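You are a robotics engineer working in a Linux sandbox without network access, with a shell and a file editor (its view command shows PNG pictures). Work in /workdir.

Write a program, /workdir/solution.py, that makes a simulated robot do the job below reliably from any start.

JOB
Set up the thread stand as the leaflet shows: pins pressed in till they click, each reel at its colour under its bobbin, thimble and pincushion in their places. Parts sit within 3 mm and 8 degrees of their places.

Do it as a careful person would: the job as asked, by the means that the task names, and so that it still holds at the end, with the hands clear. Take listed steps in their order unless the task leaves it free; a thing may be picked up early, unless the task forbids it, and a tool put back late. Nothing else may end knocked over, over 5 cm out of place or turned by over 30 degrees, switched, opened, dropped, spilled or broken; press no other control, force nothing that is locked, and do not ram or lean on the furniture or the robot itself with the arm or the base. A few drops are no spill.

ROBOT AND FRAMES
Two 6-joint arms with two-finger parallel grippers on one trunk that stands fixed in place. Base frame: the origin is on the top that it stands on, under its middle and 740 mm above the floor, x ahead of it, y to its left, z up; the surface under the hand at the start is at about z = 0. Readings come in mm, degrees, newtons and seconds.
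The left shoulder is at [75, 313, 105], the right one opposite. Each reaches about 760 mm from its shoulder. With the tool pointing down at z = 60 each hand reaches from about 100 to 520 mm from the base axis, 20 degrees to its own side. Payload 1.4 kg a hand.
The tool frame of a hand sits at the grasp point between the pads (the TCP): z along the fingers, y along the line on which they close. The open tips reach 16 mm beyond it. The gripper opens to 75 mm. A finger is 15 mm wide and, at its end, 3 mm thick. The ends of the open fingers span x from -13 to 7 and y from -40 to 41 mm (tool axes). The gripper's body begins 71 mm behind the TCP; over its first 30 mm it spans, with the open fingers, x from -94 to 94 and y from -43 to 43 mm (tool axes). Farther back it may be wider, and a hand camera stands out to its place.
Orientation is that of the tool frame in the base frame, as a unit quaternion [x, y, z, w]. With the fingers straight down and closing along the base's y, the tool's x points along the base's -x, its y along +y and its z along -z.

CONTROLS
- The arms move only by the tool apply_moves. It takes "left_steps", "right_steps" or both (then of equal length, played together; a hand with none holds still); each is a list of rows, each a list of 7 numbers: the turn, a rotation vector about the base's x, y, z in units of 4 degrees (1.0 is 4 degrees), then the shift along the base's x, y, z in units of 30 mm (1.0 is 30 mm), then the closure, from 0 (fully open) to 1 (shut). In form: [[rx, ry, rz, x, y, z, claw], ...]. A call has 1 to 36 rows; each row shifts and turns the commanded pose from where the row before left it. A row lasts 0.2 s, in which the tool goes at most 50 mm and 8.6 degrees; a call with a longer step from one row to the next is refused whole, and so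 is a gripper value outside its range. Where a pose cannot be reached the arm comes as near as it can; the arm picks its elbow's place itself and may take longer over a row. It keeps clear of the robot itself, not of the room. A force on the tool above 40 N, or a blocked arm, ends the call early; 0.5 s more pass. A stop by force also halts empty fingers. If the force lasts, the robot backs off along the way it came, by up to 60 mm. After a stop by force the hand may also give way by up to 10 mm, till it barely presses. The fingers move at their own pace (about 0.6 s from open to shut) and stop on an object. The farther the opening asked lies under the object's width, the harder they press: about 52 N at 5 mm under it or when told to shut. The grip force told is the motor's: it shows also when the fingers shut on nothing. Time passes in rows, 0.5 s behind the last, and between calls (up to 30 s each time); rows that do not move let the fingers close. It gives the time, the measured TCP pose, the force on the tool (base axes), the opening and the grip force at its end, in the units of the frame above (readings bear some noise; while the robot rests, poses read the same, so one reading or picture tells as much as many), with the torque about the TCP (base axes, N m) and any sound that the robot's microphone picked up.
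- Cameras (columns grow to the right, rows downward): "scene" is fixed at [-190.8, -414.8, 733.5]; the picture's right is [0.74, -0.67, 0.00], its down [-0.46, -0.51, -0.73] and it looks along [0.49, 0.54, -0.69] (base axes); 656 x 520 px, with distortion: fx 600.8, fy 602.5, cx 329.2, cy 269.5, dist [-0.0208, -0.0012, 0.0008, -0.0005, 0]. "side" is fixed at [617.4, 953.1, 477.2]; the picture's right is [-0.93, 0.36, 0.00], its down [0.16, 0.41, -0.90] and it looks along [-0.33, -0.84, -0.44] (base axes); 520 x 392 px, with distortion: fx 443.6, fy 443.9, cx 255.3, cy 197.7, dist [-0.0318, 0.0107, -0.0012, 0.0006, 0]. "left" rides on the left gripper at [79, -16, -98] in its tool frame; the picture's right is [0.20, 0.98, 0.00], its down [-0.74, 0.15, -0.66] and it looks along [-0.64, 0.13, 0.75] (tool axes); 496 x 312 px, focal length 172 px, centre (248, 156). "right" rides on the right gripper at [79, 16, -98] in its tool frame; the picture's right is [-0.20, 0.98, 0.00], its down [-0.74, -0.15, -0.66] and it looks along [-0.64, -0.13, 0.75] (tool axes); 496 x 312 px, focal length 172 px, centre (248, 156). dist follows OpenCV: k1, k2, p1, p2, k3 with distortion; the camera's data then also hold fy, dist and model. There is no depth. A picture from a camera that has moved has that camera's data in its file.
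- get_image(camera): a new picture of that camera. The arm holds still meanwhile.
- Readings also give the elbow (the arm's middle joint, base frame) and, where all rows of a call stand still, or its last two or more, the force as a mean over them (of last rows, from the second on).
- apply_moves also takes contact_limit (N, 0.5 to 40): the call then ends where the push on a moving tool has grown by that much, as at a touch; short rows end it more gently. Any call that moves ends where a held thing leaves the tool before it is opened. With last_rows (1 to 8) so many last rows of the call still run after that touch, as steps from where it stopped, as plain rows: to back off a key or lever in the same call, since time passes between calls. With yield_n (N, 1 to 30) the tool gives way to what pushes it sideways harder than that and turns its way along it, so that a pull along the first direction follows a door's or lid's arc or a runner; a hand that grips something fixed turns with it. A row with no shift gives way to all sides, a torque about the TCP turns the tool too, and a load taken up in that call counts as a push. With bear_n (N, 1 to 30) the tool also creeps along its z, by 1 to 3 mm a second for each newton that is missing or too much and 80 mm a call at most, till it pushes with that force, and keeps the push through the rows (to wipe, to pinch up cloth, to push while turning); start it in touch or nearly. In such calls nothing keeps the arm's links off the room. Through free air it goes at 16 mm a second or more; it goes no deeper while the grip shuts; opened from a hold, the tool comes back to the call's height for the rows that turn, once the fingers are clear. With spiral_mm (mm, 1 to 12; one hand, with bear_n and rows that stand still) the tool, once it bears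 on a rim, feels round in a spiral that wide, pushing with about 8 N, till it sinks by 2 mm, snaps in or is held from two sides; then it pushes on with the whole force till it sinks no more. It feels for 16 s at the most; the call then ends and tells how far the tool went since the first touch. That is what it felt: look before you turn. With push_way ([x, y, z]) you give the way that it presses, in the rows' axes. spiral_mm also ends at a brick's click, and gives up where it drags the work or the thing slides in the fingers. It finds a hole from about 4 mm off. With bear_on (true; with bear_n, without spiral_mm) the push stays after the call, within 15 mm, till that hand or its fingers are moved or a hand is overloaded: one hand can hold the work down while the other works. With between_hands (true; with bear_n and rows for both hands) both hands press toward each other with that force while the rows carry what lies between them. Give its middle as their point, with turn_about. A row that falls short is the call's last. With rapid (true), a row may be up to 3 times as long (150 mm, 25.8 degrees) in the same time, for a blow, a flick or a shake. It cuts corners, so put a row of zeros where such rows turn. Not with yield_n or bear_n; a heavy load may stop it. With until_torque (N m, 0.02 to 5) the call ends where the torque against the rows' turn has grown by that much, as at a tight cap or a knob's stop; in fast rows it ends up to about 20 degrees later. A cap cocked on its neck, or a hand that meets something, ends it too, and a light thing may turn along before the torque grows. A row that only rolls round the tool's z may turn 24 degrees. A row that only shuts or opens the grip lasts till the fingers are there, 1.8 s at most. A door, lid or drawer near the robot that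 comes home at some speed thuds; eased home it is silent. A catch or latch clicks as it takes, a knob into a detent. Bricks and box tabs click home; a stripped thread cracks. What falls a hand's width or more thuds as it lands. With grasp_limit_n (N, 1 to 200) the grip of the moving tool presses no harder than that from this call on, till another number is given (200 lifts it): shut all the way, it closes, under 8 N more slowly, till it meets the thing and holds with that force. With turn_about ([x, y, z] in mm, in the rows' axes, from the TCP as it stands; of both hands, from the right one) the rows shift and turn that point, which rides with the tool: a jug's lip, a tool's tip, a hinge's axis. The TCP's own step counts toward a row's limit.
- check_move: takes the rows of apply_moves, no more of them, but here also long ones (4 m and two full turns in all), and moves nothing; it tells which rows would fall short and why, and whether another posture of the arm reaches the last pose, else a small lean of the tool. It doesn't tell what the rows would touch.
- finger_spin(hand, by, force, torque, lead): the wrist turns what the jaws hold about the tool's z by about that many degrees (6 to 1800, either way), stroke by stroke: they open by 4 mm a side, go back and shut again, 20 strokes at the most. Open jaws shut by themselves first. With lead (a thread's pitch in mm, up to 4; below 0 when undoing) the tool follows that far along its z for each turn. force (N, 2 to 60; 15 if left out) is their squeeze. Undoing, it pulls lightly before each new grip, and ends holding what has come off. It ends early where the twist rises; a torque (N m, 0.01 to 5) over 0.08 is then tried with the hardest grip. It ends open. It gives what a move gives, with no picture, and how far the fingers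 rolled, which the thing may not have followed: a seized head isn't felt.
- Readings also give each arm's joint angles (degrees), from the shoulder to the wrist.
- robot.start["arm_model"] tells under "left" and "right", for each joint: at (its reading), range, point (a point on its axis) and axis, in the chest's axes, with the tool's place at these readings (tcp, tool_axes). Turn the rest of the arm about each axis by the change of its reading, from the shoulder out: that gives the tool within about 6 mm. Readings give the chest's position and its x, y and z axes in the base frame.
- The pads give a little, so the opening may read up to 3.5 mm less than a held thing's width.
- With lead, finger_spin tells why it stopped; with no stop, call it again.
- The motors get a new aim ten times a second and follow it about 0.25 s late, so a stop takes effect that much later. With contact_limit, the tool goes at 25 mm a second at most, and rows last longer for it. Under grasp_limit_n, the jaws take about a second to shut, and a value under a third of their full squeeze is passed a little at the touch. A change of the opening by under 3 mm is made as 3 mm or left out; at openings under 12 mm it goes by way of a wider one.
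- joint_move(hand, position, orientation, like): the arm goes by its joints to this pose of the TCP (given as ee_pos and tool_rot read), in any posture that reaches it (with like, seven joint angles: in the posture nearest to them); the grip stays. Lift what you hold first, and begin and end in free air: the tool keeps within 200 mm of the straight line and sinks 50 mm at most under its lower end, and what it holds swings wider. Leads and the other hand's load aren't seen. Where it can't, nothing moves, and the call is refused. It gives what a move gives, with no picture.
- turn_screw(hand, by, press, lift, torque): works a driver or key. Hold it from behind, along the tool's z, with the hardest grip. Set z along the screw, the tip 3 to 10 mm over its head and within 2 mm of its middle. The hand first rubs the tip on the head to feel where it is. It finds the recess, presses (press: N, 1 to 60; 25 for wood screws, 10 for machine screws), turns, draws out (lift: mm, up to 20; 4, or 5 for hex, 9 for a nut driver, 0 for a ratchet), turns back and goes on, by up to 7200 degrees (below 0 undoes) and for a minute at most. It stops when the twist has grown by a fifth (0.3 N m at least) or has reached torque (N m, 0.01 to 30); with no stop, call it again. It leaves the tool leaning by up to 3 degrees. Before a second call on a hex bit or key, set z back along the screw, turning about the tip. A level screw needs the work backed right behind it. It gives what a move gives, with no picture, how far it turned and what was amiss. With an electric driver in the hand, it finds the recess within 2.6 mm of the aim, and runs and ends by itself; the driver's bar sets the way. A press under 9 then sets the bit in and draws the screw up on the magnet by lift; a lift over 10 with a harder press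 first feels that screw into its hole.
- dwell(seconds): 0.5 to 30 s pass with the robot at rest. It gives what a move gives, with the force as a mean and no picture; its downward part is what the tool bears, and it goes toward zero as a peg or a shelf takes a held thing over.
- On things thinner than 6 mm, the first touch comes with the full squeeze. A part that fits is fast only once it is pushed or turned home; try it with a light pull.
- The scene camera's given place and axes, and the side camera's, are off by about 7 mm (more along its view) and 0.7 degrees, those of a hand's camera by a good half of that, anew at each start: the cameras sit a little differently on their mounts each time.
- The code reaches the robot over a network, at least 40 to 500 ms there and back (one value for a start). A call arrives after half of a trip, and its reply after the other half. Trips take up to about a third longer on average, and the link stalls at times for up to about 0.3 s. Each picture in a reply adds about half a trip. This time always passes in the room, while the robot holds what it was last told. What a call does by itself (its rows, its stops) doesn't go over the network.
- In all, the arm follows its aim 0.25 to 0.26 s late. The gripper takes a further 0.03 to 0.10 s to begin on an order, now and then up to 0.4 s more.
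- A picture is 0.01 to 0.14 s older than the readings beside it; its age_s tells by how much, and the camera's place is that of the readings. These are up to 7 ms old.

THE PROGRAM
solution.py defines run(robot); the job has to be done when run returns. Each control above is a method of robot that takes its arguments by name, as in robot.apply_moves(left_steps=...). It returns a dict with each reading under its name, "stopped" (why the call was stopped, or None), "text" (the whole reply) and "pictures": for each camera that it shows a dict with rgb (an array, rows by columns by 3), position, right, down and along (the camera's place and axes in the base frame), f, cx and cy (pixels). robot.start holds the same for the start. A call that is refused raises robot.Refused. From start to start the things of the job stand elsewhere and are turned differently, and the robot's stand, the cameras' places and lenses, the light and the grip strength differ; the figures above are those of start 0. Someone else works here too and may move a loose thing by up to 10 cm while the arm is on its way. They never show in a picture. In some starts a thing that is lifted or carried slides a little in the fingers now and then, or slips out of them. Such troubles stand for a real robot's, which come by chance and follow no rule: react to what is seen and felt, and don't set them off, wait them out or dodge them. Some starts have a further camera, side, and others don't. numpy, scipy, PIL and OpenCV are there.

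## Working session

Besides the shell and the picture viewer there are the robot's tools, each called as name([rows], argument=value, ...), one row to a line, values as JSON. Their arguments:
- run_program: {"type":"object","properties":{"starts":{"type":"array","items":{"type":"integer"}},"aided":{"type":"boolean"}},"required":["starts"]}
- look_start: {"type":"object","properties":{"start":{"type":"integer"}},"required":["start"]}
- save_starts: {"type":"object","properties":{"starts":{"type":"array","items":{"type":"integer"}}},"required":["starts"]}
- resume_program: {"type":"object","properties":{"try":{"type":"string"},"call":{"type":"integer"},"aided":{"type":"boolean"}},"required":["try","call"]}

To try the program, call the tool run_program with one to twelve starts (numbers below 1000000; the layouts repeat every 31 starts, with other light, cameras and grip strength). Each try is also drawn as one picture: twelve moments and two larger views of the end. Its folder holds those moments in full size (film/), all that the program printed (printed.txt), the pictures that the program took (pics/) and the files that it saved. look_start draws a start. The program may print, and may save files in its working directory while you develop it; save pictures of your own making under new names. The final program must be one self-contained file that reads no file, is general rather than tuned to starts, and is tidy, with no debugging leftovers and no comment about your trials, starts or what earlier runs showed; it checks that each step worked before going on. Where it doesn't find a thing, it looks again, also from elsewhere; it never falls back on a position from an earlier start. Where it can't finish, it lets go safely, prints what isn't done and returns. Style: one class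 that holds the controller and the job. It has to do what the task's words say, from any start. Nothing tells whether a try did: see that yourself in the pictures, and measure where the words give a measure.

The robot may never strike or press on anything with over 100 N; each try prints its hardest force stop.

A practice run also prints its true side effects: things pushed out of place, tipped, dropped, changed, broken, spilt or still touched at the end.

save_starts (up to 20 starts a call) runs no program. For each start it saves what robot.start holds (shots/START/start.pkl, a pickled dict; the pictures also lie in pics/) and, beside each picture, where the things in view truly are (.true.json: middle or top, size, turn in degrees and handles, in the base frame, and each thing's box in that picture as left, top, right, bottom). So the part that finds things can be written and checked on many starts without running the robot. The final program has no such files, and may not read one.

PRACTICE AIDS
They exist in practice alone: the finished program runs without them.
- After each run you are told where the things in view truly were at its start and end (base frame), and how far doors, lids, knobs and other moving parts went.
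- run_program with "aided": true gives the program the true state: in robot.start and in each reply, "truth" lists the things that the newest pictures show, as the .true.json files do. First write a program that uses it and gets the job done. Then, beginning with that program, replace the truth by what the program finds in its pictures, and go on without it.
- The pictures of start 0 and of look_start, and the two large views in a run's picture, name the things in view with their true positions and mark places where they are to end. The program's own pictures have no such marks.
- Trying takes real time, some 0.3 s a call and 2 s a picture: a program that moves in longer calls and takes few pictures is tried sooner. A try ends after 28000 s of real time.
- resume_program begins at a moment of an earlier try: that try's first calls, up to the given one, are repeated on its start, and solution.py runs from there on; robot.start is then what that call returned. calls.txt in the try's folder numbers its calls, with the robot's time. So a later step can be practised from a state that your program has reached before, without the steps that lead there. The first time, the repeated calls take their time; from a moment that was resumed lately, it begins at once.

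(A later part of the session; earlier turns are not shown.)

```bash
cd /workdir && cat src/5_job.py
```

```text
    # ---------------------------------------------------------------- finding everything

    def park(self, hand, work=(0, 0)):
        if np.abs(self.true_joints(hand) - self.parking(hand, work)).max() > 6 * DEG:
            self.travel(hand, self.parking(hand, work))

    def fixed_views(self):
        return [self.view_of(name, self.robot.get_image(camera=name)["pictures"][name]) for name in self.cameras]

    def survey(self):
        """Finds the furniture with the fixed cameras, then looks around with both hands."""
        views = [self.view_of(name, self.robot.start["pictures"][name]) for name in self.cameras]
        for hand in SIDES:
            self.get_in_step(hand)
            self.look(hand)
            start = self.true_joints(hand)
            self.drive(hand, np.linspace(start, start - [0, 22 * DEG, 0, 0, 0, 0], 9)[1:])
            self.travel(hand, FOLDED)
        views += self.fixed_views()
        for hand, side in SIDES.items():
            self.travel(hand, FOLDED - [20 * side * DEG, 0, 0, 0, 0, 0])
        views += self.fixed_views()
        self.find_furniture(views, [self.stand, self.leaflet, self.holder])
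        fixed, views = views, views + self.look_around()
        if sum(dot.sightings > 0 for dot in self.dots) < 4:
            self.find_furniture(views, [self.stand])
            views = fixed + self.look_around()
        self.find_furniture([view for view in views if view.name in self.cameras], [self.leaflet])
        self.find_furniture(views, [self.holder])
        for view in fixed:
            self.see(view)

    def look_around(self, sought=None):
        """Looks over the table with both hands and the fixed cameras, or until a sought thing is seen."""
        views = []
        for hand in SIDES:
            self.park(hand)
        for hand in SIDES:
            views += [self.look(name) for name in self.cameras if sought]
            for lookout in LOOKOUTS:
                if any(sought in view.seen for view in views):
                    return views
                views += self.look_from(hand, *lookout)
            self.park(hand)
        return views + [self.look(name) for name in self.cameras]

    def look_for(self, things):
        """Looks from several sides where some things should be. Gives those that are not to be seen."""
        for hand in sorted(SIDES, key=lambda name: length(self.middle_of(things[0]) - shoulder(name))):
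            for yaw in (0, 70, -70):
                if things:
                    x, y, _ = (self.middle_of(things[0]) - shoulder(hand)) * [1, SIDES[hand], 0]
                    out = np.hypot(x, y)
                    views = [] if out > 650 else self.look_from(
                        hand, np.arctan2(y, x) / DEG, np.clip(out - 20, 200, 380), yaw, np.clip(out / 10 - 20, 8, 25))
                    things = [thing for thing in things if not any(thing in view.seen for view in views)]
        return things

    def look_from(self, hand, bearing, out, yaw, tilt):
        """Looks from high over the table, if the hand can get there."""
        arm, bearing, yaw = self.arms[hand], bearing * SIDES[hand] * DEG, yaw * SIDES[hand] * DEG
        self.park(other_than(hand))
        if not arm.load:
            arm.opening = FULL_GAP
        for height in (185, 170, 155):
            place = shoulder(hand) + [out * np.cos(bearing), out * np.sin(bearing), height]
            joints = self.posture(hand, place, attitude(bearing + yaw, tilt * DEG))
            if self.leeway(hand, joints) > 2 * DEG:
                if self.clearance(hand, joints[None], max(arm.gap, arm.opening), load=arm.load) > 18:
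                    if not self.attempt(self.travel, hand, joints):
                        return [self.look(hand)]
                break
        return []

    def find_again(self, frame):
        """Finds the stand or the holder after it has been moved."""
        self.loosen(frame, 40, 10 * DEG)
        self.find_furniture(self.look_around(), [frame])
        for thing in self.things:
            if thing.frame is frame:
                thing.misses = 0
        for name in self.cameras:
            self.look(name)

    # ---------------------------------------------------------------- taking

    def see_load(self, view, thing):
        """Measures how the held thing sits in the fingers, also after it has slid in them.

        A pin looks alike all along its length, so how far it has slid is left to the touch.
        """
        (place, tool), grip = view.tool, thing.grip
        foot, axis, slack = place + tool @ grip.foot, tool @ grip.axis, np.diag(grip.slack) @ np.kron(np.eye(2), tool.T)
        clear = self.clear_of(view, thing, foot, axis, *self.solids())
        best = self.fit(view, thing, foot, axis, clear, slack, place) or Record(support=0)
        if best.support < 0.6 and thing.kind != "pin":
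            fits = [self.fit(view, thing, foot - slide * UP, axis, clear, 2 * slack, place) 
                    for slide in span(-6, max(18, thing.height - 12), 3)]
            slid = max(filter(None, fits), key=lambda fit: fit.support, default=best)
            if slid.support > max(best.support + 0.2, 0.55):
                self.note("slid", thing.foot, thing.axis, (slid.foot - place) @ tool, slid.axis @ tool, best.support, slid.support)
                best, grip.foot, grip.axis = slid, (slid.foot - place) @ tool, slid.axis @ tool
        self.note("load", best.support and best.amounts, best.support)
        if best.support > 0.45:
            thing.foot, thing.axis = (best.foot - place) @ tool, best.axis @ tool

    def above(self, plan, rise):
        """The place of the TCP at some height on its way down to a thing."""
        return self.pose_of(plan.thing)[0] - plan.tool @ plan.hold + rise * plan.way

    def approach(self, plan, slack):
        """Brings the open hand over a thing, if the robot lets it go on from there with some slack to all sides."""
        hand, thing = plan.hand, plan.thing
        self.park(other_than(hand), self.pose_of(thing)[0])
        if abs(self.arms[hand].opening - plan.gap) > 3:
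            self.set_gap(hand, plan.gap)
        lift = self.lift(thing, self.pose_of(thing)[1])
        places = [self.above(plan, lift), self.above(plan, lift / 2), self.above(plan, -2)]
        places += [self.above(plan, -2) + slack * turn(2, k * np.pi / 2)[:, 0] for k in range(4 * bool(slack))]
        hover, *beyond = self.posture(hand, np.array(places), plan.tool)
        path = self.path_to(hand, hover, beyond)
        if path:
            thing.tried.append((hand, plan.tool, self.pose_of(thing)[0]))
            self.drive(hand, path)
        return bool(path)

    def descend(self, plan):
        """Lowers the hand to the thing under it. Tells if it did, which it does not if the plan no longer fits."""
        thing, hand, tool = plan.thing, plan.hand, plan.tool
        planned, sightings = self.pose_of(thing), thing.sightings
        self.look(hand, thing)
        foot, axis = self.pose_of(thing)
        if not thing.misses and (length(foot - planned[0]) > 6 or length(axis - planned[1]) > 8 * DEG):
            thing.tried.pop()
            return False
        require(thing.misses < 2, "it is not where it was seen")
        for rise in (min(self.lift(thing, axis) - 6, thing.height + 6 - GRIPS[thing.kind][1] * axis[2]), 0, 0, 0):
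            self.glide(hand, self.above(plan, rise), tool)
            self.trim(hand, plan.hold, self.above(plan, rise), tool, 1.2)
            self.look(hand, thing if rise else None)
            off = self.above(plan, rise) - self.tool_pose(hand)[0]
            self.note("take", rise, thing.misses, off)
            require(not rise or not thing.misses or thing.sightings > sightings and thing.kind in ("pin", "thimble"),
                    "it is not where it was seen")
            require(length(off) < 6, "it has been moved")
            if rise == 0 and length(off) < 1.6:
                break
        return True

    def drag(self, plan):
        """Draws the thing under the shut fingers to where it has more room."""
        thing, hand, foot = plan.thing, plan.hand, self.pose_of(plan.thing)[0]
        steps = turn(2, YAWS)[:, None, :, 0] * np.r_[0, 0, span(0, 55, 5), 55, 55][:, None]
        joints = np.nan_to_num(self.posture(hand, self.above(plan, 0) + steps, plan.tool))
        room = prism_distance((foot + steps)[..., None, :], self.solids([thing])[1], flat=True).min(-1)
        clear = np.array([self.clearance(hand, path, 0, foot, None, [thing]) for path in joints])
        score = np.minimum(room, 50).mean(1) + 2 * np.minimum(clear, 8).mean(1)
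        best = np.argmax(np.where(self.leeway(hand, joints).min(1) > 0, score, -np.inf))
        self.note("drag", steps[best, -1], room[best].round(), clear[best].round())
        self.leave_loose(thing, foot + steps[best, -1] / 2, UP, 15)
        self.drive(hand, joints[best], True, DRAG_PUSH * np.r_[0.5, np.ones(steps.shape[1] - 3), 0.5, 0])
        self.glide(hand, self.tool_pose(hand)[0] + 35 * plan.way, plan.tool, touching=True)
        self.look(hand, thing)
        self.note("dragged", foot, self.pose_of(thing)[0], thing.misses)

    def take(self, plan):
        """Picks up the thing between the fingers."""
        thing, hand, arm = plan.thing, plan.hand, self.arms[plan.hand]
        self.set_gap(hand, 0)
        self.note("shut", arm.gap)
        if abs(arm.gap + 1 - GRIPS[thing.kind][0]) > 2.5:
            thing.fallen = True
            require(False, "the fingers missed it")
        (foot, axis), (place, tool) = self.pose_of(thing), self.tool_pose(hand)
        thing.hand, thing.done, thing.misses, arm.load = hand, False, 0, thing
        thing.foot, thing.axis = self.foot_first(thing, (foot - place) @ tool * [1, 0, 1], unit(axis @ tool * [1, 0, 1]))
        thing.grip = Record(foot=thing.foot, axis=thing.axis, up=tool[2], tries=0,
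                            slack=GRIP_SLACK * (1 if axis[2] > 0.7 else 2))
        self.glide(hand, place + self.lift(thing, axis) * plan.way, tool, 4)
        self.look(hand)
        thing.tried.pop()

    # ---------------------------------------------------------------- placing

    def offset(self, thing, seat):
        """Where a thing's foot is, counted from its seat."""
        return self.pose_of(thing)[0] - self.in_frame(seat.frame, seat.point)

    def stance_at(self, thing, seat):
        """The best tool axes with which the held thing goes onto a seat, or None."""
        up = thing.axis if seat.upright else thing.grip.up
        cost, tools = self.seatings(thing.hand, thing, thing.foot[None], up[None], seat)
        self.note("stance", cost.min(), tools[0, cost.argmin()][:, 0], tools[0, cost.argmin()][:, 2])
        return tools[0, cost.argmin()] if np.isfinite(cost).any() else None

    def carry(self, thing, seat, tool):
        """Takes the held thing to over a seat."""
        foot = self.in_frame(seat.frame, seat.point)
        thing.tried.append((thing.hand, tool, foot))
        self.park(other_than(thing.hand), foot)
        self.travel(thing.hand, self.posture(thing.hand, foot + seat.rise * UP - tool @ thing.foot, tool))
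        return self.look(thing.hand)

    def move_foot(self, thing, seat, offset, tool, touching=False):
        """Brings the held thing's foot to an offset from its seat."""
        tool = uprighting(tool @ thing.axis) @ tool if seat.upright else tool
        place = self.in_frame(seat.frame, seat.point) + offset - tool @ thing.foot
        self.glide(thing.hand, place, tool, 2.5 if length(offset - self.offset(thing, seat)) < 20 else 5, touching)
        if not touching:
            self.trim(thing.hand, thing.foot, place, tool, 0.35 * seat.play + 0.2)
        return self.offset(thing, seat)

    def press(self, hand, force):
        self.drive(hand, [self.true_joints(hand)] * 6, True, force * np.array([0.25, 0.5, 0.75, 1, 1, 1]))

    def press_home(self, thing, seat):
        """Presses a pin harder and harder as long as it sinks. Tells whether it has clicked."""
        self.heard = ""
        for force in (16, 22, 28):
            before = self.offset(thing, seat)[2]
            self.press(thing.hand, force)
            after = self.offset(thing, seat)[2]
            self.note("press", force, self.offset(thing, seat), self.reply[f"{thing.hand}_ft_force"], self.heard)
            if "snap" in self.heard or after > max(seat.entry - 7, before - 4):
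                break
        self.drive(thing.hand, [self.true_joints(thing.hand)] * 4, True, force * np.array([0.5, 0.2, 0, 0]))
        return "snap" in self.heard

    def enter(self, thing, seat, tool):
        """Dabs for the seat's opening, each time where it is likeliest to be, and pushes the thing home."""
        hand, spots = thing.hand, grid(span(-6, 6, 0.4), span(-6, 6, 0.4), [0])
        chance = np.exp(-0.5 * (length(spots) / 1.0) ** 2) + 0.03 * np.exp(-0.5 * (length(spots) / 3) ** 2)

        def finds(places):
            return 0.92 / (1 + (length(places[..., None, :] - spots) / seat.play) ** 6)

        for _ in range(12):
            aim = spots[np.argmax(finds(spots) @ chance)]
            for _ in range(3):
                self.move_foot(thing, seat, aim + (seat.entry + 4) * UP, tool)
                view = self.look(hand)
                off = self.offset(thing, seat)
                self.note("hover", aim, off, self.pose_of(thing)[1] / DEG, [t.name for t in view.seen if t.frame is seat.frame].__len__())
                require(thing.kind == "pin" or length((off - aim)[:2]) < 7, "something is in its way")
                if length((off - aim)[:2]) < 0.5 * seat.play + 0.3 or off[2] > seat.entry + 6:
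                    break
            touch = self.move_foot(thing, seat, aim + (seat.entry - 6.5) * UP, tool, True)
            self.note("dab", touch, self.reply[f"{hand}_ft_force"])
            if thing.kind == "pin":
                if self.press_home(thing, seat):
                    return
            elif touch[2] < seat.entry - 3:
                down = self.move_foot(thing, seat, touch * [1, 1, 0] - 0.5 * UP, tool, True)
                self.note("down", down, self.reply[f"{hand}_ft_force"])
                require(length(down[:2]) < 6, "it went down beside its seat")
                if down[2] < max(4, seat.entry - 9):
                    return
            if touch[2] > seat.entry + 2.5:
                thing.grip.foot = thing.grip.foot - thing.grip.axis * (touch[2] - seat.entry)
                thing.foot = thing.foot - thing.axis * (touch[2] - seat.entry)
            else:
                chance *= 1 - finds(touch * [1, 1, 0])
            self.move_foot(thing, seat, self.offset(thing, seat) * [1, 1, 0] + (seat.entry + 5) * UP, tool, True)
        require(False, "it does not go in")

    def put(self, thing, seat, tool):
        """Seats the held thing on the stand and lets go of it."""
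        self.loosen(self.stand, 0.3, 0.1 * DEG)
        view = self.carry(thing, seat, tool)
        if not any(mark.frame is self.stand for mark in view.seen) and sum(dot.misses > 0 for dot in self.dots) > 1:
            self.find_again(self.stand)
            return
        thing.grip.tries += 1
        self.enter(thing, seat, tool)
        self.note("seated", self.offset(thing, seat), self.tool_pose(thing.hand)[1][:, 0], self.state[self.stand.slot][2] / DEG)
        self.leave_seated(thing, seat)
        if thing not in self.let_go(thing, seat.rise).seen and thing.kind != "pin":
            self.confirm([thing])

    @staticmethod
    def leave_seated(thing, seat):
        thing.frame, thing.foot, thing.axis, thing.tried, seat.thing = seat.frame, seat.point, UP, [], thing
        thing.done, thing.fallen = True, False

    def confirm(self, things):
        """Makes sure that things are on their seats. Those that are not count as lost."""
        for thing in self.look_for(things):
            self.note("unconfirmed", thing.name)
            self.lose(thing)

    def lose(self, thing):
        """Notes that a thing has fallen from where it was."""
        self.leave_loose(thing, self.pose_of(thing)[0] * [1, 1, 0], UP, 40)
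        thing.hand, thing.own.known, thing.tried, thing.fallen = None, False, [], True

    def set_aside(self, thing, goal):
        """Sets the held thing down on a clear spot, upright if it can, from where it can go on to its goal."""
        options = []
        for upright in (True, False)[thing.kind == "pin":]:
            axis = UP if upright else self.tool_pose(thing.hand)[1] @ thing.axis
            height = 0 if upright else -self.floor_under(thing, np.zeros(3), uprighting(thing.grip.up) @ thing.axis)
            for spot in self.free_spots(thing.hand, self.in_frame(goal.frame, goal.point)):
                place, axes = self.frame_pose(self.stand)
                seat = Record(frame=self.stand, point=(spot + height * UP - place) @ axes, entry=0, rise=40,
                              upright=upright)
                tool = self.stance_at(thing, seat)
                if tool is not None:
                    onward = self.plans(thing, spot + height * UP, tool @ thing.axis, goal)
                    options.append((onward[0].cost if onward else np.inf, seat, tool))
                    if options[-1][0] < 12:
                        break
            if options:
                break
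        require(options, "there is no room to set it down")
        _, seat, tool = min(options, key=lambda option: option[0])
        self.carry(thing, seat, tool)
        for height in span(seat.rise - 8, -3, 7):
            if self.move_foot(thing, seat, height * UP, tool, True)[2] > height + 4:
                break
        foot, axis = self.pose_of(thing)
        axis = UP if seat.upright else unit(axis * [1, 1, 0])
        self.leave_loose(thing, foot - self.floor_under(thing, foot, axis) * UP, axis, 3)
        self.let_go(thing, seat.rise)

    def leave_loose(self, thing, foot, axis, spread):
        """Notes that a thing rests somewhere by itself."""
        middle = foot + axis * thing.height / 2
        self.set_frame(thing.own, [middle[0], middle[1], 0], [spread, spread, DEG])
        thing.frame, thing.axis, thing.done, thing.misses = thing.own, axis, False, 0
        thing.foot = foot - middle * [1, 1, 0]

    def let_go(self, thing, rise):
        """Opens the fingers, raises them clear and looks at the thing."""
        hand, arm = thing.hand, self.arms[thing.hand]
        thing.hand, arm.load, thing.misses = None, None, 0
        self.set_gap(hand, arm.gap + 13)
        place, tool = self.tool_pose(hand)
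        self.glide(hand, place + rise * UP, tool, 6)
        view = self.look(hand, thing)
        self.note("placed", thing.name, thing in view.seen, thing.misses)
        return view
```

```bash
cd /workdir && cat src/6_work.py tmp/x_tight.py tmp/n.py tmp/v.py lib/ed.py
```

```text
    # ---------------------------------------------------------------- the job

    def seat_at(self, choices, surface, base=None):
        """A place on the stand for one of some things. It may rest on what another seat holds."""
        kind = choices[0].kind
        height, entry, play = FITS[kind]
        return Record(choices=choices, base=base, thing=None, trouble="what it goes on is missing", frame=self.stand,
                      point=surface + height * UP, entry=entry, play=play, upright=True,
                      rise=max(entry + 16, SIZES[kind][1] + 9 - GRIPS[kind][1]))

    @staticmethod
    def filled(seat):
        return seat.thing is not None and seat.thing.done

    def attempt(self, step, *arguments):
        """Runs a step. If it breaks off, brings the hands into a safe state and gives the trouble."""
        try:
            return step(*arguments)
        except (RuntimeError, self.robot.Refused) as trouble:
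            self.note("TROUBLE", str(trouble)[:200], self.reply["stopped"], self.heard)
            self.loosen(self.stand, 2, 0.5 * DEG)
            for hand in SIDES:
                try:
                    self.recover(hand)
                except (RuntimeError, self.robot.Refused) as more:
                    self.note("MORE", str(more)[:200])
            return str(trouble)

    def recover(self, hand):
        """Takes stock of what a hand holds and raises it clear."""
        arm = self.arms[hand]
        self.get_in_step(hand)
        if arm.load and not self.has(hand, arm.load):
            self.lose(arm.load)
            arm.load = None
            self.take_readings(self.robot.dwell(seconds=3))
        if not arm.load and arm.opening == 0:
            self.set_gap(hand, arm.gap + 16)
        place, tool = self.tool_pose(hand)
        options = []
        for way in (UP, backing(tool)):
            places = place + span(0, 90, 10)[:, None] * way
            joints = self.posture(hand, places, tool)
            count = max(np.cumprod(self.leeway(hand, joints) > 0).sum(), 1)
            clear = np.minimum(self.clearance(hand, joints[:count], arm.gap, load=arm.load), 14).round()
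            best = clear.argmax()
            options.append((clear[best] + 3 * (clear[:best + 1].min() - clear[0]), places[best]))
        goal = max(options, key=lambda option: option[0])[1]
        if goal[2] > place[2]:
            self.glide(hand, goal, tool, touching=True)

    def find(self, thing):
        """Searches for a thing: first where it was, then all over the table."""
        if not (thing.fallen or thing.frame.known) or self.look_for([thing]):
            self.look_around(thing)
        if not thing.frame.known or thing.misses:
            self.lose(thing)
            require(False, "it is not to be seen")

    def fetch(self, choices, seat):
        """Picks up whichever of some things is handiest, by a hold that suits the seat."""
        if any(thing.frame is self.holder and thing.misses > 1 for thing in choices):
            self.find_again(self.holder)
        choices = [thing for thing in choices if thing.frame.known and thing.misses < 2] or choices[:1]
        if not choices[0].frame.known or choices[0].misses > 1:
            self.find(choices[0])
        if choices[0].kind != "pin" and choices[0].axis[2] > 0.7 and length(self.offset(choices[0], seat)[:2]) < 6:
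            self.leave_seated(choices[0], seat)
            self.confirm(choices)
            return
        plans = []
        for thing in choices:
            plans += self.plans(thing, *self.pose_of(thing), seat)
            if any(plan.cost < 1 for plan in plans):
                break
        plan = self.first_allowed(plans)
        if not plan and choices[0].kind == "bobbin" and choices[0].axis[2] > 0.7:
            plan = self.first_allowed(self.touches(choices[0]))
        if not plan:
            self.look_for(choices[:1])
            require(False, "no hand can take it")
        self.note("plan", plan.thing.name, plan.cost, plan.hand, plan.tool[:, 2], plan.way, plan.gap, *self.pose_of(plan.thing))
        if self.descend(plan):
            (self.take if plan.gap else self.drag)(plan)

    def first_allowed(self, plans):
        """Approaches by the best plan that the robot allows, and gives it."""
        return next((plan for slack, count in ((4, 8), (0, 24)) for plan in self.varied(plans, count)
                     if self.approach(plan, slack)), None)

    def advance(self, seat):
        """Brings a thing to a seat, or a step nearer to it. A grip that has failed twice is made anew."""
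        if not self.held():
            self.fetch([thing for thing in seat.choices if not thing.done], seat)
        for thing in self.held():
            tool = self.stance_at(thing, seat)
            if tool is None or thing.grip.tries > 1 and thing.kind != "pin":
                self.set_aside(thing, seat)
            else:
                self.put(thing, seat, tool)

    def held(self):
        return [arm.load for arm in self.arms.values() if arm.load]

    def fill(self, seat):
        """Works on a seat until it is filled or the tries are used up. Ends with empty hands if it can."""
        for _ in range(6):
            if not self.filled(seat):
                seat.trouble = self.attempt(self.advance, seat) or "it did not get to its seat"
        for _ in range(3):
            for thing in self.held():
                self.attempt(self.set_aside, thing, seat)

    def work(self):
        """Does the job in the leaflet's order, and prints what could not be done."""
        pins = [self.seat_at(self.pins, hole) for hole in HOLES]
        reels = [self.seat_at([reel], *rest) for reel, *rest in zip(self.reels, HOLES, pins)]
        bobbins = [self.seat_at([bobbin], *rest) for bobbin, *rest in zip(self.bobbins, HOLES, reels)]
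        others = [self.seat_at([self.cushion], RECESS), self.seat_at([self.thimble], PEG)]
        self.survey()
        for _ in range(2):
            for seat in pins * 2 + reels * 2 + bobbins * 2 + others * 2:
                if not self.held() and (seat.base is None or self.filled(seat.base)):
                    self.fill(seat)
            seated = [thing for thing in self.parts if thing.done and thing.kind not in ("pin", "reel")]
            if seated and not self.attempt(self.confirm, seated) and all(thing.done for thing in seated):
                break
        for hand in SIDES:
            self.attempt(self.park, hand)
        for seat in pins + reels + bobbins + others:
            if not self.filled(seat):
                print(f"Not done: {seat.choices[0].name if len(seat.choices) == 1 else 'a pin'}: {seat.trouble}")

    def note(self, *words):
        pass


def run(robot):
    ThreadStandJob(robot).work()
def main(s):
    s.survey()
    for t in s.parts[6:]:
        p=s.pose_of(t)[0]
        if t.frame.known and (length(p)<97 or min(length(p-shoulder(h)) for h in SIDES)<96):
            seat=s.seat_at([t],PEG if t.kind=='thimble' else RECESS if t.kind=='pincushion' else HOLES[COLOURS.index(t.colour)])
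            for k in range(6):
                tr=s.attempt(s.fetch,[t],seat)
                if s.held(): break
            print(t.name,p.round(),'tries',k+1,'held',bool(s.held()),tr)
            for _ in range(3):
                if s.held(): print('  aside',s.attempt(s.set_aside,t,seat),s.pose_of(t)[0].round())
Dev.main=main
import sys,glob,re
for f in sorted(glob.glob('/workdir/runs/%s*/notes.txt'%sys.argv[1])):
    L=open(f).read().split('\n');out=[];nb=0;dabs=0
    for l in L:
        w=l.split()
        if len(w)<2: continue
        if w[1]=='barred': nb+=1
        if w[1]=='dab': dabs+=1
        if w[1] in('TROUBLE','MORE','unconfirmed','slid'): out.append(re.sub(r'\s+',' ',l.replace('TROUBLE ','').replace(' None','').replace(' snap',''))[:int(sys.argv[2]) if len(sys.argv)>2 else 60])
    print(f.split('/')[-2],'barred',nb,'dabs',dabs,' '.join(re.sub(r'\.\d+','',L[-2]).split()[1:]),*out,sep=' | ')
import sys;sys.path[:0]=['/workdir/lib']
from dev import *
run=sys.argv[1];calls=list(map(int,sys.argv[2].split(',')));box=tuple(map(int,sys.argv[3].split(','))) if len(sys.argv)>3 else None;sc=float(sys.argv[4]) if len(sys.argv)>4 else 1.3
ims=[]
for J,name,pic in snaps(run,calls):
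    v=J.look(name);im=draw(J,v,sc if name in SIDES else sc*.6,box if name in SIDES else None,solids=False) if os.environ.get('RAW')!='1' else cv2.resize(pic['rgb'][box[1]:box[3],box[0]:box[2]] if box and name in SIDES else pic['rgb'],None,fx=sc,fy=sc,interpolation=cv2.INTER_CUBIC)
    cv2.putText(im,f'{J.n} {name}',(5,18),0,.6,(255,255,0),2);ims.append(im)
H,W=max(i.shape[0] for i in ims),max(i.shape[1] for i in ims);n=max(1,min(len(ims),int(1950//W)))
ims=[np.pad(i,((0,H-i.shape[0]),(0,W-i.shape[1]),(0,0))) for i in ims];ims+=[0*ims[0]]*(-len(ims)%n)
cv2.imwrite('tmp/a.png',np.concatenate([np.concatenate(ims[k:k+n],1) for k in range(0,len(ims),n)])[...,::-1])
def sub(f,a,b):
    f='/workdir/src/'+[n for n in sorted(__import__('os').listdir('/workdir/src')) if n.startswith(str(f))][0]
    s=open(f).read();assert s.count(a)==1,(f,s.count(a),a);open(f,'w').write(s.replace(a,b))
def between(f,a,b,new):
    f='/workdir/src/'+[n for n in sorted(__import__('os').listdir('/workdir/src')) if n.startswith(str(f))][0]
    s=open(f).read();i=s.index(a);j=s.index(b,i+len(a)) if b else len(s);open(f,'w').write(s[:i]+new+s[j:])
```

View /workdir/start0/pics/000_scene.png

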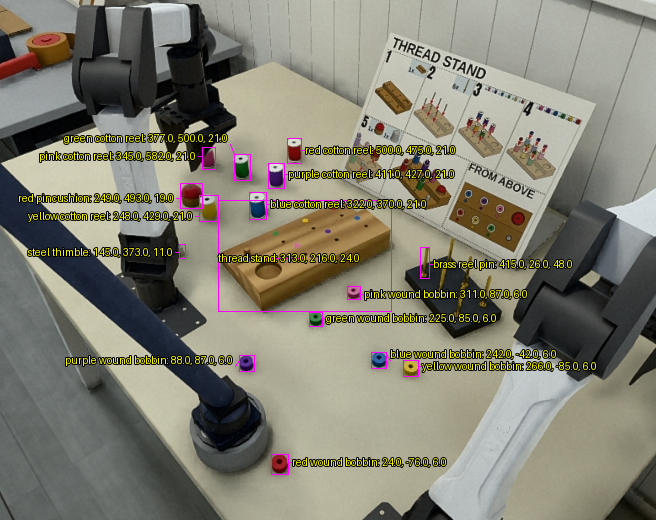

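```bash
cd /workdir && ls runs/022* | head -40; for s in 79 82 87; do echo == $s; cut -c1-150 runs/022_$s/notes.txt | grep -v barred | head -50; done; cat lib/dev.py
```

```text
runs/022_start42:
calls.txt
film
film.png
log.pkl
notes.txt
pics
printed.txt
snaps.pkl
solution.py

runs/022_start67:
calls.txt
film
film.png
log.pkl
notes.txt
pics
printed.txt
snaps.pkl
solution.py

runs/022_start71:
calls.txt
film
film.png
log.pkl
notes.txt
pics
printed.txt
snaps.pkl
solution.py

runs/022_start79:
calls.txt
film
film.png
log.pkl
notes.txt
pics
== 79
== 82
== 87
import sys,glob,pickle,json,time,os
sys.path[:0]=['/workdir/lib','/workdir/tmp']
def source(): return ''.join(open(f).read() for f in sorted(glob.glob('/workdir/src/[0-9]*.py')))
if not os.path.exists('/workdir/tmp/sol.py') or open('/workdir/tmp/sol.py').read()!=source(): open('/workdir/tmp/sol%d'%os.getpid(),'w').write(source());os.replace('/workdir/tmp/sol%d'%os.getpid(),'/workdir/tmp/sol.py')
from sol import *
from cam import show
from tr import truth
np.set_printoptions(precision=2,suppress=True,linewidth=170)
def poly(im,px,s,col,o=(0,0)):
    px=px[np.isfinite(px[:,0])]
    if len(px)>2: cv2.polylines(im,[np.round(cv2.convexHull(((px-o+.5)*s-.5).astype(np.float32))*16).astype(np.int32)],True,col,1,cv2.LINE_AA,4)
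def draw(J,v,s=1,box=None,solids=True):
    im=np.clip(v.image,0,255).astype(np.uint8);m=v.arms.copy()
    for f in v.fingers.values(): m|=f
    o=np.array(box[:2] if box else (0,0))
    if box: im=im[box[1]:box[3],box[0]:box[2]];m=m[box[1]:box[3],box[0]:box[2]]
    im=cv2.resize(im,None,fx=s,fy=s,interpolation=cv2.INTER_CUBIC);m=cv2.resize(m,im.shape[1::-1],interpolation=cv2.INTER_NEAREST)
    cv2.drawContours(im,cv2.findContours(m,cv2.RETR_LIST,cv2.CHAIN_APPROX_NONE)[0],-1,(255,128,0),1)
    if solids:
      for ow,so in zip(*J.solids(J.parts)): poly(im,project(v,prism_corners(so)),s,(0,200,255),o)
    for t in J.things:
        if t.frame.known or t.hand:
            seen=any(t is u for u in getattr(v,'seen',[]))
            for _,_,px in J.outline(v,t,*J.pose_of(t)): poly(im,px,s,(0,255,0) if seen else (255,0,255) if t.hand else (255,0,0),o)
    return im
def tname(t): return {'reel':f'{t.colour} cotton reel','bobbin':f'{t.colour} wound bobbin','pincushion':'red pincushion','thimble':'steel thimble'}.get(t.kind)
def rundir(n): return '/workdir/runs/'+(n if 'start' in n else n.replace('_','_start'))
def snaps(run,calls=None,names=None):
    d=rundir(run)
    files=sorted([f for f in glob.glob(d+'/pics/*.png') if not os.path.basename(f).startswith('000_')],key=lambda f:int(os.path.basename(f).split('_')[0]))
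    gi=[int(l.split()[0]) for l in open(d+'/calls.txt') if 'get_image' in l];fmap=dict(zip(gi[::-1],files[::-1]))
    with open(d+'/snaps.pkl','rb') as f:
        while True:
            try: n,name,pic,st,tr=pickle.load(f)
            except Exception: return
            if calls is not None and n not in calls or names and name not in names: continue
            fn=fmap.get(n,'') if n else f'{d}/pics/000_{name}.png'
            if not os.path.exists(fn): continue
            pic['rgb']=cv2.imread(fn)[...,::-1].copy()
            J=ThreadStandJob.__new__(ThreadStandJob);J.__dict__=st;J.n=n;J.truth=tr
            J.robot=Record(get_image=lambda camera,p=pic:{'pictures':{camera:p}},n=n)
            yield J,name,pic
def logof(run): return pickle.load(open(rundir(run)+'/log.pkl','rb'))cut: runs/022_79/notes.txt: No such file or directory
cut: runs/022_82/notes.txt: No such file or directory
cut: runs/022_87/notes.txt: No such file or directory
```

```bash
cd /workdir && for s in 79 82 87; do echo == $s; cut -c1-170 runs/022_start$s/notes.txt | grep -v barred | head -40; grep -c barred runs/022_start$s/notes.txt; done; cat tmp/t6.py; ls shots | head -50 | tr '\n' ' '
```

```text
== 79
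#135 plan green bobbin 0.06 right [-0.09  0.33 -0.94] [ 0.09 -0.35  1.  ] 0 [ 105.91 -367.55    0.  ] [0. 0. 1.]
#139 take 15.50 0 [-0.4  -0.56 -1.  ]
#147 take 0 0 [-3.59 -1.11 -1.54]
#148 TROUBLE the right arm fell short None 
#227 plan green bobbin 7.58 right [-0.19  0.46 -0.87] [ 0.22 -0.53  1.  ] 0 [ 105.64 -367.56    0.  ] [0. 0. 1.]
#235 take 15.50 0 [ 1.07 -0.78  0.11]
#241 take 0 0 [-2.93 -3.8  -2.82]
#242 TROUBLE the right arm fell short None 
#334 plan green bobbin 7.56 right [ 0.    0.57 -0.82] [-0.  -0.7  1. ] 0 [ 105.5  -367.59    0.  ] [0. 0. 1.]
#343 take 15.50 0 [ 0.13 -1.08 -0.2 ]
#347 take 0 0 [-3.88 -2.11 -2.21]
#355 take 0 0 [-4.08 -2.3  -1.94]
#363 take 0 0 [-4.11 -2.37 -1.91]
#363 drag [54.53  7.18  0.  ] [24. 24. 24. 29. 34. 39. 44. 49. 52. 52. 52. 53. 54. 51. 51. 51.] [11. 11. 11. 12. 12. 10.  9.  8.  8.  8.  9.  9.  9.  9.  9.  9.]
#364 TROUBLE the right arm fell short None 
#370 plan green bobbin 0.42 right [-0.03  0.08 -1.  ] [0. 0. 1.] 37 [ 133.13 -363.97    0.  ] [0. 0. 1.]
#406 plan green bobbin 30.74 right [-0.22  0.53 -0.82] [ 0.27 -0.65  1.  ] 31 [ 106.99 -367.68    0.  ] [0. 0. 1.]
#410 TROUBLE the right arm fell short None 
#484 plan green bobbin 10.86 right [ 0.02 -0.08 -1.  ] [-0.02  0.08  1.  ] 0 [ 106.82 -367.67    0.  ] [0. 0. 1.]
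#486 TROUBLE the right arm fell short None 
#489 real 403.07 cpu 80.07 MB 209
251
== 82
#85 plan red bobbin 2.49 left [-0.11  0.14 -0.98] [0. 0. 1.] 37 [-10.27 -82.28   0.  ] [0. 0. 1.]
#90 take 15.50 0 [-0.36 -0.24  3.21]
#98 take 0 0 [-0.85  0.33 -1.66]
#101 take 0 0 [-1.11  0.4  -0.97]
#102 shut 19.20
#104 load [ 0.4   0.57 -0.82 -0.12  0.14 -0.02] 0.8998158
#104 stance 0.67 [-0.78  0.6   0.18] [-0.14  0.11 -0.98]
#106 TROUBLE the left arm was stopped stopped in row 5 (left hand): the held thing left the tool; the commanded pose is now the measured one 
#114 plan green bobbin 8.34 left [ 0.38 -0.66 -0.64] [0. 0. 1.] 37 [-14.45  74.21   0.  ] [0. 0. 1.]
#117 take 15.50 0 [-1.   -0.23 -0.35]
#125 take 0 0 [-0.66 -0.66  0.2 ]
#126 shut 18.90
#128 load [-0.83  0.05  0.12 -0.24  0.13  0.27] 0.8134387
#128 stance 2.89 [-0.25  0.59 -0.77] [ 0.29 -0.71 -0.64]
#132 load [-0.77  0.07 -0.41  0.    0.77 -0.03] 0.7948718
#141 placed green bobbin True 0
#187 TROUBLE no hand can take it None 
#231 TROUBLE no hand can take it None 
#276 TROUBLE no hand can take it None 
#320 TROUBLE no hand can take it None 
#363 TROUBLE no hand can take it None 
#406 TROUBLE no hand can take it None 
#406 real 741.63 cpu 311.10 MB 212
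195
== 87
#96 plan the thimble 13.20 right [-0.54  0.54 -0.64] [ 0.71 -0.71  1.  ] 28 [128.44 252.58   0.  ] [0. 0. 1.]
#100 take 23.00 2 [-0.63 -0.79  0.32]
#100 TROUBLE it is not where it was seen None 
#117 plan the thimble 20.63 right [-0.47  0.61 -0.64] [ 0.61 -0.79  1.  ] 28 [129.33 252.83   0.  ] [0. 0. 1.]
#122 take 23.00 2 [ 0.45 -0.06 -0.52]
#122 TROUBLE it is not where it was seen None 
#142 plan the thimble 34.16 right [-0.5   0.5  -0.71] [ 0.71 -0.71  1.  ] 28 [129.57 252.92   0.  ] [0. 0. 1.]
#147 take 23.00 2 [-0.24 -1.08  2.98]
#147 TROUBLE it is not where it was seen None 
#169 plan the thimble 34.21 right [-0.38  0.66 -0.64] [ 0.5  -0.87  1.  ] 28 [129.67 252.9    0.  ] [0. 0. 1.]
#173 take 23.00 1 [-4.27  4.76  8.28]
#173 TROUBLE it has been moved None 
#181 plan the thimble 43.58 right [-0.54  0.54 -0.64] [ 0.71 -0.71  1.  ] 28 [130.21 253.1    0.  ] [0. 0. 1.]
#182 TROUBLE it is not where it was seen None 
#203 plan the thimble 48.64 right [-0.54  0.54 -0.64] [ 0.71 -0.71  1.  ] 28 [130.19 253.15   0.  ] [0. 0. 1.]
#209 take 23.00 2 [3.35 4.24 8.89]
#209 TROUBLE it is not where it was seen None 
#210 real 356.70 cpu 62.66 MB 213
22
import sys;sys.path[:0]=['/workdir/lib','/workdir/tmp']
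from t5 import *
for a in sys.argv[1:]:
    i,nm=a.split(':');J=load(int(i));t=next(t for t in J.parts if nm in t.name)
    for u in J.bobbins:
        if u is not t: u.own.known=False
    k=COLOURS.index(t.colour) if t.colour else 0
    seat=J.seat_at([t],PEG if t.kind=='thimble' else HOLES[k]);t0=time.time()
    P=J.plans(t,*J.pose_of(t),seat);print(a,J.pose_of(t)[0],len(P),round(time.time()-t0))
    for p in J.varied(P,6) if P else []:
        q=J.posture(p.hand,J.above(p,0),p.tool)
        print('  %.1f'%p.cost,p.hand,'tilt %d yaw %d'%(np.degrees(np.arctan2(-p.tool[2,0],-p.tool[2,2])),np.degrees(np.arctan2(-p.tool[0,1],p.tool[1,1]))),p.hold.round(1),p.gap,(q/DEG).round(0),J.clearance(p.hand,q[None],p.gap,J.pose_of(t)[0],None,[t]))
    P=J.touches(t);print('touches',len(P))
    for p in J.varied(P,6):
        q=J.posture(p.hand,J.above(p,0),p.tool)
        print('  %.1f'%p.cost,p.hand,'tilt %d yaw %d'%(np.degrees(np.arctan2(-p.tool[2,0],-p.tool[2,2])),np.degrees(np.arctan2(-p.tool[0,1],p.tool[1,1]))),p.hold.round(1),p.gap,(q/DEG).round(0),J.clearance(p.hand,q[None],p.gap,J.pose_of(t)[0],None,[t]))
0 1 10 11 12 13 14 15 16 17 18 19 2 20 21 22 23 24 25 26 27 28 29 3 30 31 32 33 34 35 36 37 38 39 4 5 6 7 8 9 
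```

```bash
cd /workdir && grep barred runs/022_start82/notes.txt | sed -n 12,60p | cut -c1-130; python tmp/t6.py 20:thimble 25:thimble '17:green bobbin' '9:green bobbin' 2>&1 | cut -c1-150
```

```text
#156 barred left 24 26 (row 25: the arm would meet the robot's body; short by 21.0 mm and 2.0 degrees; 
#157 barred left 25 28 (row 26: the arm would meet the robot's body; short by 10.0 mm and 4.0 degrees; 
#158 barred left 35 36 (row 36: the arm would meet the robot's body; short by 23.0 mm and 1.0 degrees; 
#159 barred left 35 36 (row 36: the arm would meet the robot's body; short by 27.0 mm and 1.0 degrees; 
#160 barred left 26 28 (row 27: the arm would meet the robot's body; short by 25.0 mm and 2.0 degrees; 
#161 barred left 30 33 (row 31: the arm would meet the robot's body; short by 10.0 mm and 5.0 degrees; 
#162 barred left 33 34 (row 34: the arm would meet the robot's body; short by 22.0 mm and 0.0 degrees; 
#163 barred left 24 26 (row 25: the arm would meet the robot's body; short by 8.0 mm and 1.0 degrees; n
#165 barred left 23 26 (row 24: the arm would meet the robot's body; short by 6.0 mm and 2.0 degrees; n
#167 barred left 32 34 (row 33: the arm would meet the robot's body; short by 5.0 mm and 0.0 degrees; n
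#168 barred left 26 28 (row 27: the arm would meet the robot's body; short by 26.0 mm and 2.0 degrees; 
#169 barred left 22 25 (row 23: the arm would meet the robot's body; short by 17.0 mm and 4.0 degrees; 
#170 barred left 27 29 (row 28: the arm would meet the robot's body; short by 24.0 mm and 2.0 degrees; 
#171 barred left 35 36 (row 36: the arm would meet the robot's body; short by 27.0 mm and 1.0 degrees; 
#172 barred left 35 36 (row 36: the arm would meet the robot's body; short by 19.0 mm and 1.0 degrees; 
#173 barred left 34 36 (row 35: the arm would meet the robot's body; short by 24.0 mm and 1.0 degrees; 
#174 barred left 25 27 (row 26: the arm would meet the robot's body; short by 15.0 mm and 1.0 degrees; 
#175 barred left 23 26 (row 24: the arm would meet the robot's body; short by 5.0 mm and 1.0 degrees; n
#177 barred left 33 35 (row 34: the arm would meet the robot's body; short by 22.0 mm and 1.0 degrees; 
#179 barred left 27 28 (row 28: the arm would meet the robot's body; short by 34.0 mm and 1.0 degrees; 
#180 barred left 31 34 (row 32: the arm would meet the robot's body; short by 10.0 mm and 5.0 degrees; 
#189 barred left 23 28 (row 24: the arm would meet the robot's body; short by 25.0 mm and 0.0 degrees; 
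#190 barred left 24 32 (row 25: the arm would meet the robot's body; short by 3.0 mm and 1.0 degrees; n
#192 barred left 26 34 (row 27: the arm would meet the robot's body; short by 3.0 mm and 1.0 degrees; n
#193 barred left 28 33 (row 29: the arm would meet the robot's body; short by 17.0 mm and 1.0 degrees; 
#194 barred left 23 28 (row 24: the arm would meet the robot's body; short by 24.0 mm and 1.0 degrees; 
#195 barred left 29 35 (row 30: the arm would meet the robot's body; short by 25.0 mm and 0.0 degrees; 
#196 barred left 26 34 (row 27: the arm would meet the robot's body; short by 3.0 mm and 1.0 degrees; n
#197 barred left 24 29 (row 25: the arm would meet the robot's body; short by 18.0 mm and 0.0 degrees; 
#199 barred left 23 24 (row 24: the arm would meet the robot's body; short by 25.0 mm and 0.0 degrees; 
#200 barred left 24 28 (row 25: the arm would meet the robot's body; short by 3.0 mm and 1.0 degrees; n
#202 barred left 26 30 (row 27: the arm would meet the robot's body; short by 3.0 mm and 1.0 degrees; n
#203 barred left 28 29 (row 29: the arm would meet the robot's body; short by 19.0 mm and 1.0 degrees; 
#204 barred left 25 26 (row 26: the arm would meet the robot's body; short by 23.0 mm and 1.0 degrees; 
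#205 barred left 29 31 (row 30: the arm would meet the robot's body; short by 25.0 mm and 0.0 degrees; 
#206 barred left 26 30 (row 27: the arm would meet the robot's body; short by 3.0 mm and 1.0 degrees; n
#207 barred left 24 25 (row 25: the arm would meet the robot's body; short by 17.0 mm and 0.0 degrees; 
#208 barred left 27 29 (row 28: the arm would meet the robot's body; short by 22.0 mm and 1.0 degrees; 
#209 barred left 30 32 (row 31: the arm would meet the robot's body; short by 24.0 mm and 1.0 degrees; 
#210 barred left 24 25 (row 25: the arm would meet the robot's body; short by 30.0 mm and 1.0 degrees; 
#211 barred left 27 30 (row 28: the arm would meet the robot's body; short by 3.0 mm and 1.0 degrees; n
#212 barred left 28 29 (row 29: the arm would meet the robot's body; short by 21.0 mm and 1.0 degrees; 
#213 barred left 27 29 (row 28: the arm would meet the robot's body; short by 27.0 mm and 1.0 degrees; 
#215 barred left 22 24 (row 23: the arm would meet the robot's body; short by 20.0 mm and 1.0 degrees; 
#217 barred left 29 31 (row 30: the arm would meet the robot's body; short by 14.0 mm and 1.0 degrees; 
#218 barred left 26 29 (row 27: the arm would meet the robot's body; short by 3.0 mm and 1.0 degrees; n
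#219 barred left 30 32 (row 31: the arm would meet the robot's body; short by 26.0 mm and 1.0 degrees; 
#220 barred left 26 27 (row 27: the arm would meet the robot's body; short by 19.0 mm and 1.0 degrees; 
#221 barred left 25 27 (row 26: the arm would meet the robot's body; short by 24.0 mm and 0.0 degrees; 
20:thimble [121. 365.   0.] 211 7
  7.1 left tilt -14 yaw 75 [-8.3  0.  22.4] 34 [ 61. -12.  55. -28.  -4.  14.] [3.96]
  7.2 left tilt -29 yaw -22 [-13.5   0.   21.5] 32 [  6.  -3.  55. -26.  14. -26.] [5.46]
  9.2 left tilt -14 yaw 97 [-9.6  0.  27.3] 28 [ 72. -16.  56. -26.  -6.  25.] [4.48]
  8.8 left tilt -29 yaw 67 [-13.5   0.   21.5] 34 [ 59.   6.  47. -23.  -4.   7.] [3.95]
  7.5 left tilt -5 yaw 75 [-4.7  0.  21.7] 34 [ 58. -25.  59. -30.  -1.  17.] [3.48]
  10.1 left tilt -35 yaw 82 [-15.    0.   20.7] 34 [ 69.  10.  46. -22.  -8.  11.] [3.68]
touches 40
  0.0 left tilt -14 yaw 75 [-17.1   0.   37.7] 0 [ 61. -16.  53. -23.  -4.  14.] [10.75]
  0.1 left tilt -25 yaw 97 [-21.7   0.   36.2] 0 [ 75.  -7.  51. -21.  -9.  20.] [11.]
  1.4 left tilt -35 yaw 112 [-26.    0.   33.8] 0 [ 87.   1.  51. -20. -14.  21.] [8.17]
  0.7 left tilt -29 yaw 75 [-23.9   0.   35.1] 0 [ 63.   2.  46. -19.  -6.  10.] [10.9]
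  4.5 left tilt -25 yaw -7 [-21.7   0.   36.2] 0 [ 17.  -8.  52. -21.  10. -23.] [4.84]
  1.6 left tilt -35 yaw 90 [-26.    0.   33.8] 0 [ 73.   6.  46. -18. -10.  14.] [11.11]
25:thimble [127. 255.   0.] 13 6
  9.2 right tilt 45 yaw 127 [14.6  0.  22.6] 28 [ 76.  46. -21. -58.  34.  42.] [5.45]
  9.4 right tilt 45 yaw 127 [11.  0. 19.] 34 [ 76.  47. -20. -59.  34.  42.] [3.67]
  16.0 left tilt -35 yaw -105 [-17.9   0.   24.8] 28 [-80.   1.  54. -23.  14. -21.] [2.52]
  10.4 right tilt 45 yaw 127 [11.  0. 19.] 32 [ 76.  47. -20. -59.  34.  42.] [3.67]
  15.0 right tilt 40 yaw 135 [ 5.6  0.  23.7] 28 [ 76.  53. -34. -42.  33.  52.] [3.65]
  14.3 right tilt 45 yaw 119 [11.  0. 19.] 34 [ 77.  44. -14. -66.  29.  34.] [1.61]
touches 21
  0.1 right tilt 55 yaw 97 [26.4  0.  26.7] 0 [ 80.  33.   9. -95.  15.  10.] [10.74]
  0.8 right tilt 50 yaw 127 [25.1  0.  28.7] 0 [ 75.  43. -15. -64.  38.  40.] [10.22]
  0.5 right tilt 55 yaw 112 [26.4  0.  26.7] 0 [ 76.  36.   3. -87.  29.  23.] [11.1]
  0.2 right tilt 55 yaw 90 [26.4  0.  26.7] 0 [ 82.  32.  10. -97.   7.   5.] [9.13]
  4.0 left tilt -14 yaw 0 [-17.1   0.   37.7] 0 [-17. -19.  55. -22.  -4.  17.] [5.1]
  1.0 right tilt 55 yaw 127 [26.4  0.  26.7] 0 [ 74.  41.  -9. -72.  41.  38.] [10.39]
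17:green bobbin [ 108. -365.    0.] 0 4
touches 27
  3.7 right tilt -25 yaw -97 [-17.5   0.   27.1] 0 [-79.  -6.  53. -23.   8. -17.] [5.35]
  4.6 right tilt -14 yaw -82 [-14.6   0.   28. ] 0 [-69. -16.  56. -25.   4. -14.] [4.77]
  5.0 right tilt -35 yaw -82 [-20.2   0.   25.6] 0 [-72.   8.  47. -20.   6.  -9.] [4.98]
  6.0 right tilt -29 yaw -112 [-18.9   0.   26.4] 0 [-90.  -3.  54. -23.  11. -20.] [4.04]
  5.4 right tilt -29 yaw -75 [-18.9   0.   26.4] 0 [-67.   2.  49. -21.   4.  -7.] [4.35]
  4.4 right tilt -35 yaw -97 [-20.2   0.   25.6] 0 [-81.   6.  49. -21.   9. -13.] [5.16]
9:green bobbin [ 111. -232.    0.] 115 6
  8.5 right tilt -14 yaw 0 [-0.2  0.  22. ] 31 [ 26. -15.  57. -29.   6. -25.] [7.51]
  9.5 right tilt -5 yaw 14 [ 3.2  0.  19.9] 31 [ 37. -25.  60. -31.   2. -22.] [5.78]
  11.5 right tilt -29 yaw 0 [-12.3   0.   19.3] 37 [ 22.   1.  53. -26.  11. -19.] [2.99]
  11.6 right tilt -14 yaw 22 [-0.2  0.  22. ] 31 [ 38. -11.  55. -29.   4. -15.] [5.]
  12.6 right tilt -25 yaw -14 [-4.3  0.  22.8] 31 [ 13.  -7.  56. -27.  12. -26.] [5.13]
  14.4 right tilt -40 yaw 14 [-17.3   0.   20.9] 31 [ 29.  14.  46. -20.   9. -11.] [4.41]
touches 36
  3.4 left tilt 50 yaw -75 [17.4  0.  22.3] 0 [-87.  30.  12. -91.   9.   8.] [5.5]
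  7.3 right tilt -40 yaw -22 [-21.4   0.   24.6] 0 [  5.   6.  54. -22.  17. -21.] [3.66]
  9.2 right tilt -14 yaw 29 [-14.6   0.   28. ] 0 [ 42. -15.  55. -25.   3. -12.] [2.59]
  9.9 right tilt -29 yaw -7 [-18.9   0.   26.4] 0 [ 18.  -3.  54. -23.  12. -22.] [2.35]
  7.2 left tilt 50 yaw -82 [17.4  0.  22.3] 0 [-85.  30.  13. -92.   2.   2.] [3.45]
  9.9 left tilt 55 yaw -59 [18.2  0.  20.9] 0 [-91.  31.  13. -95.  25.  19.] [2.43]
```

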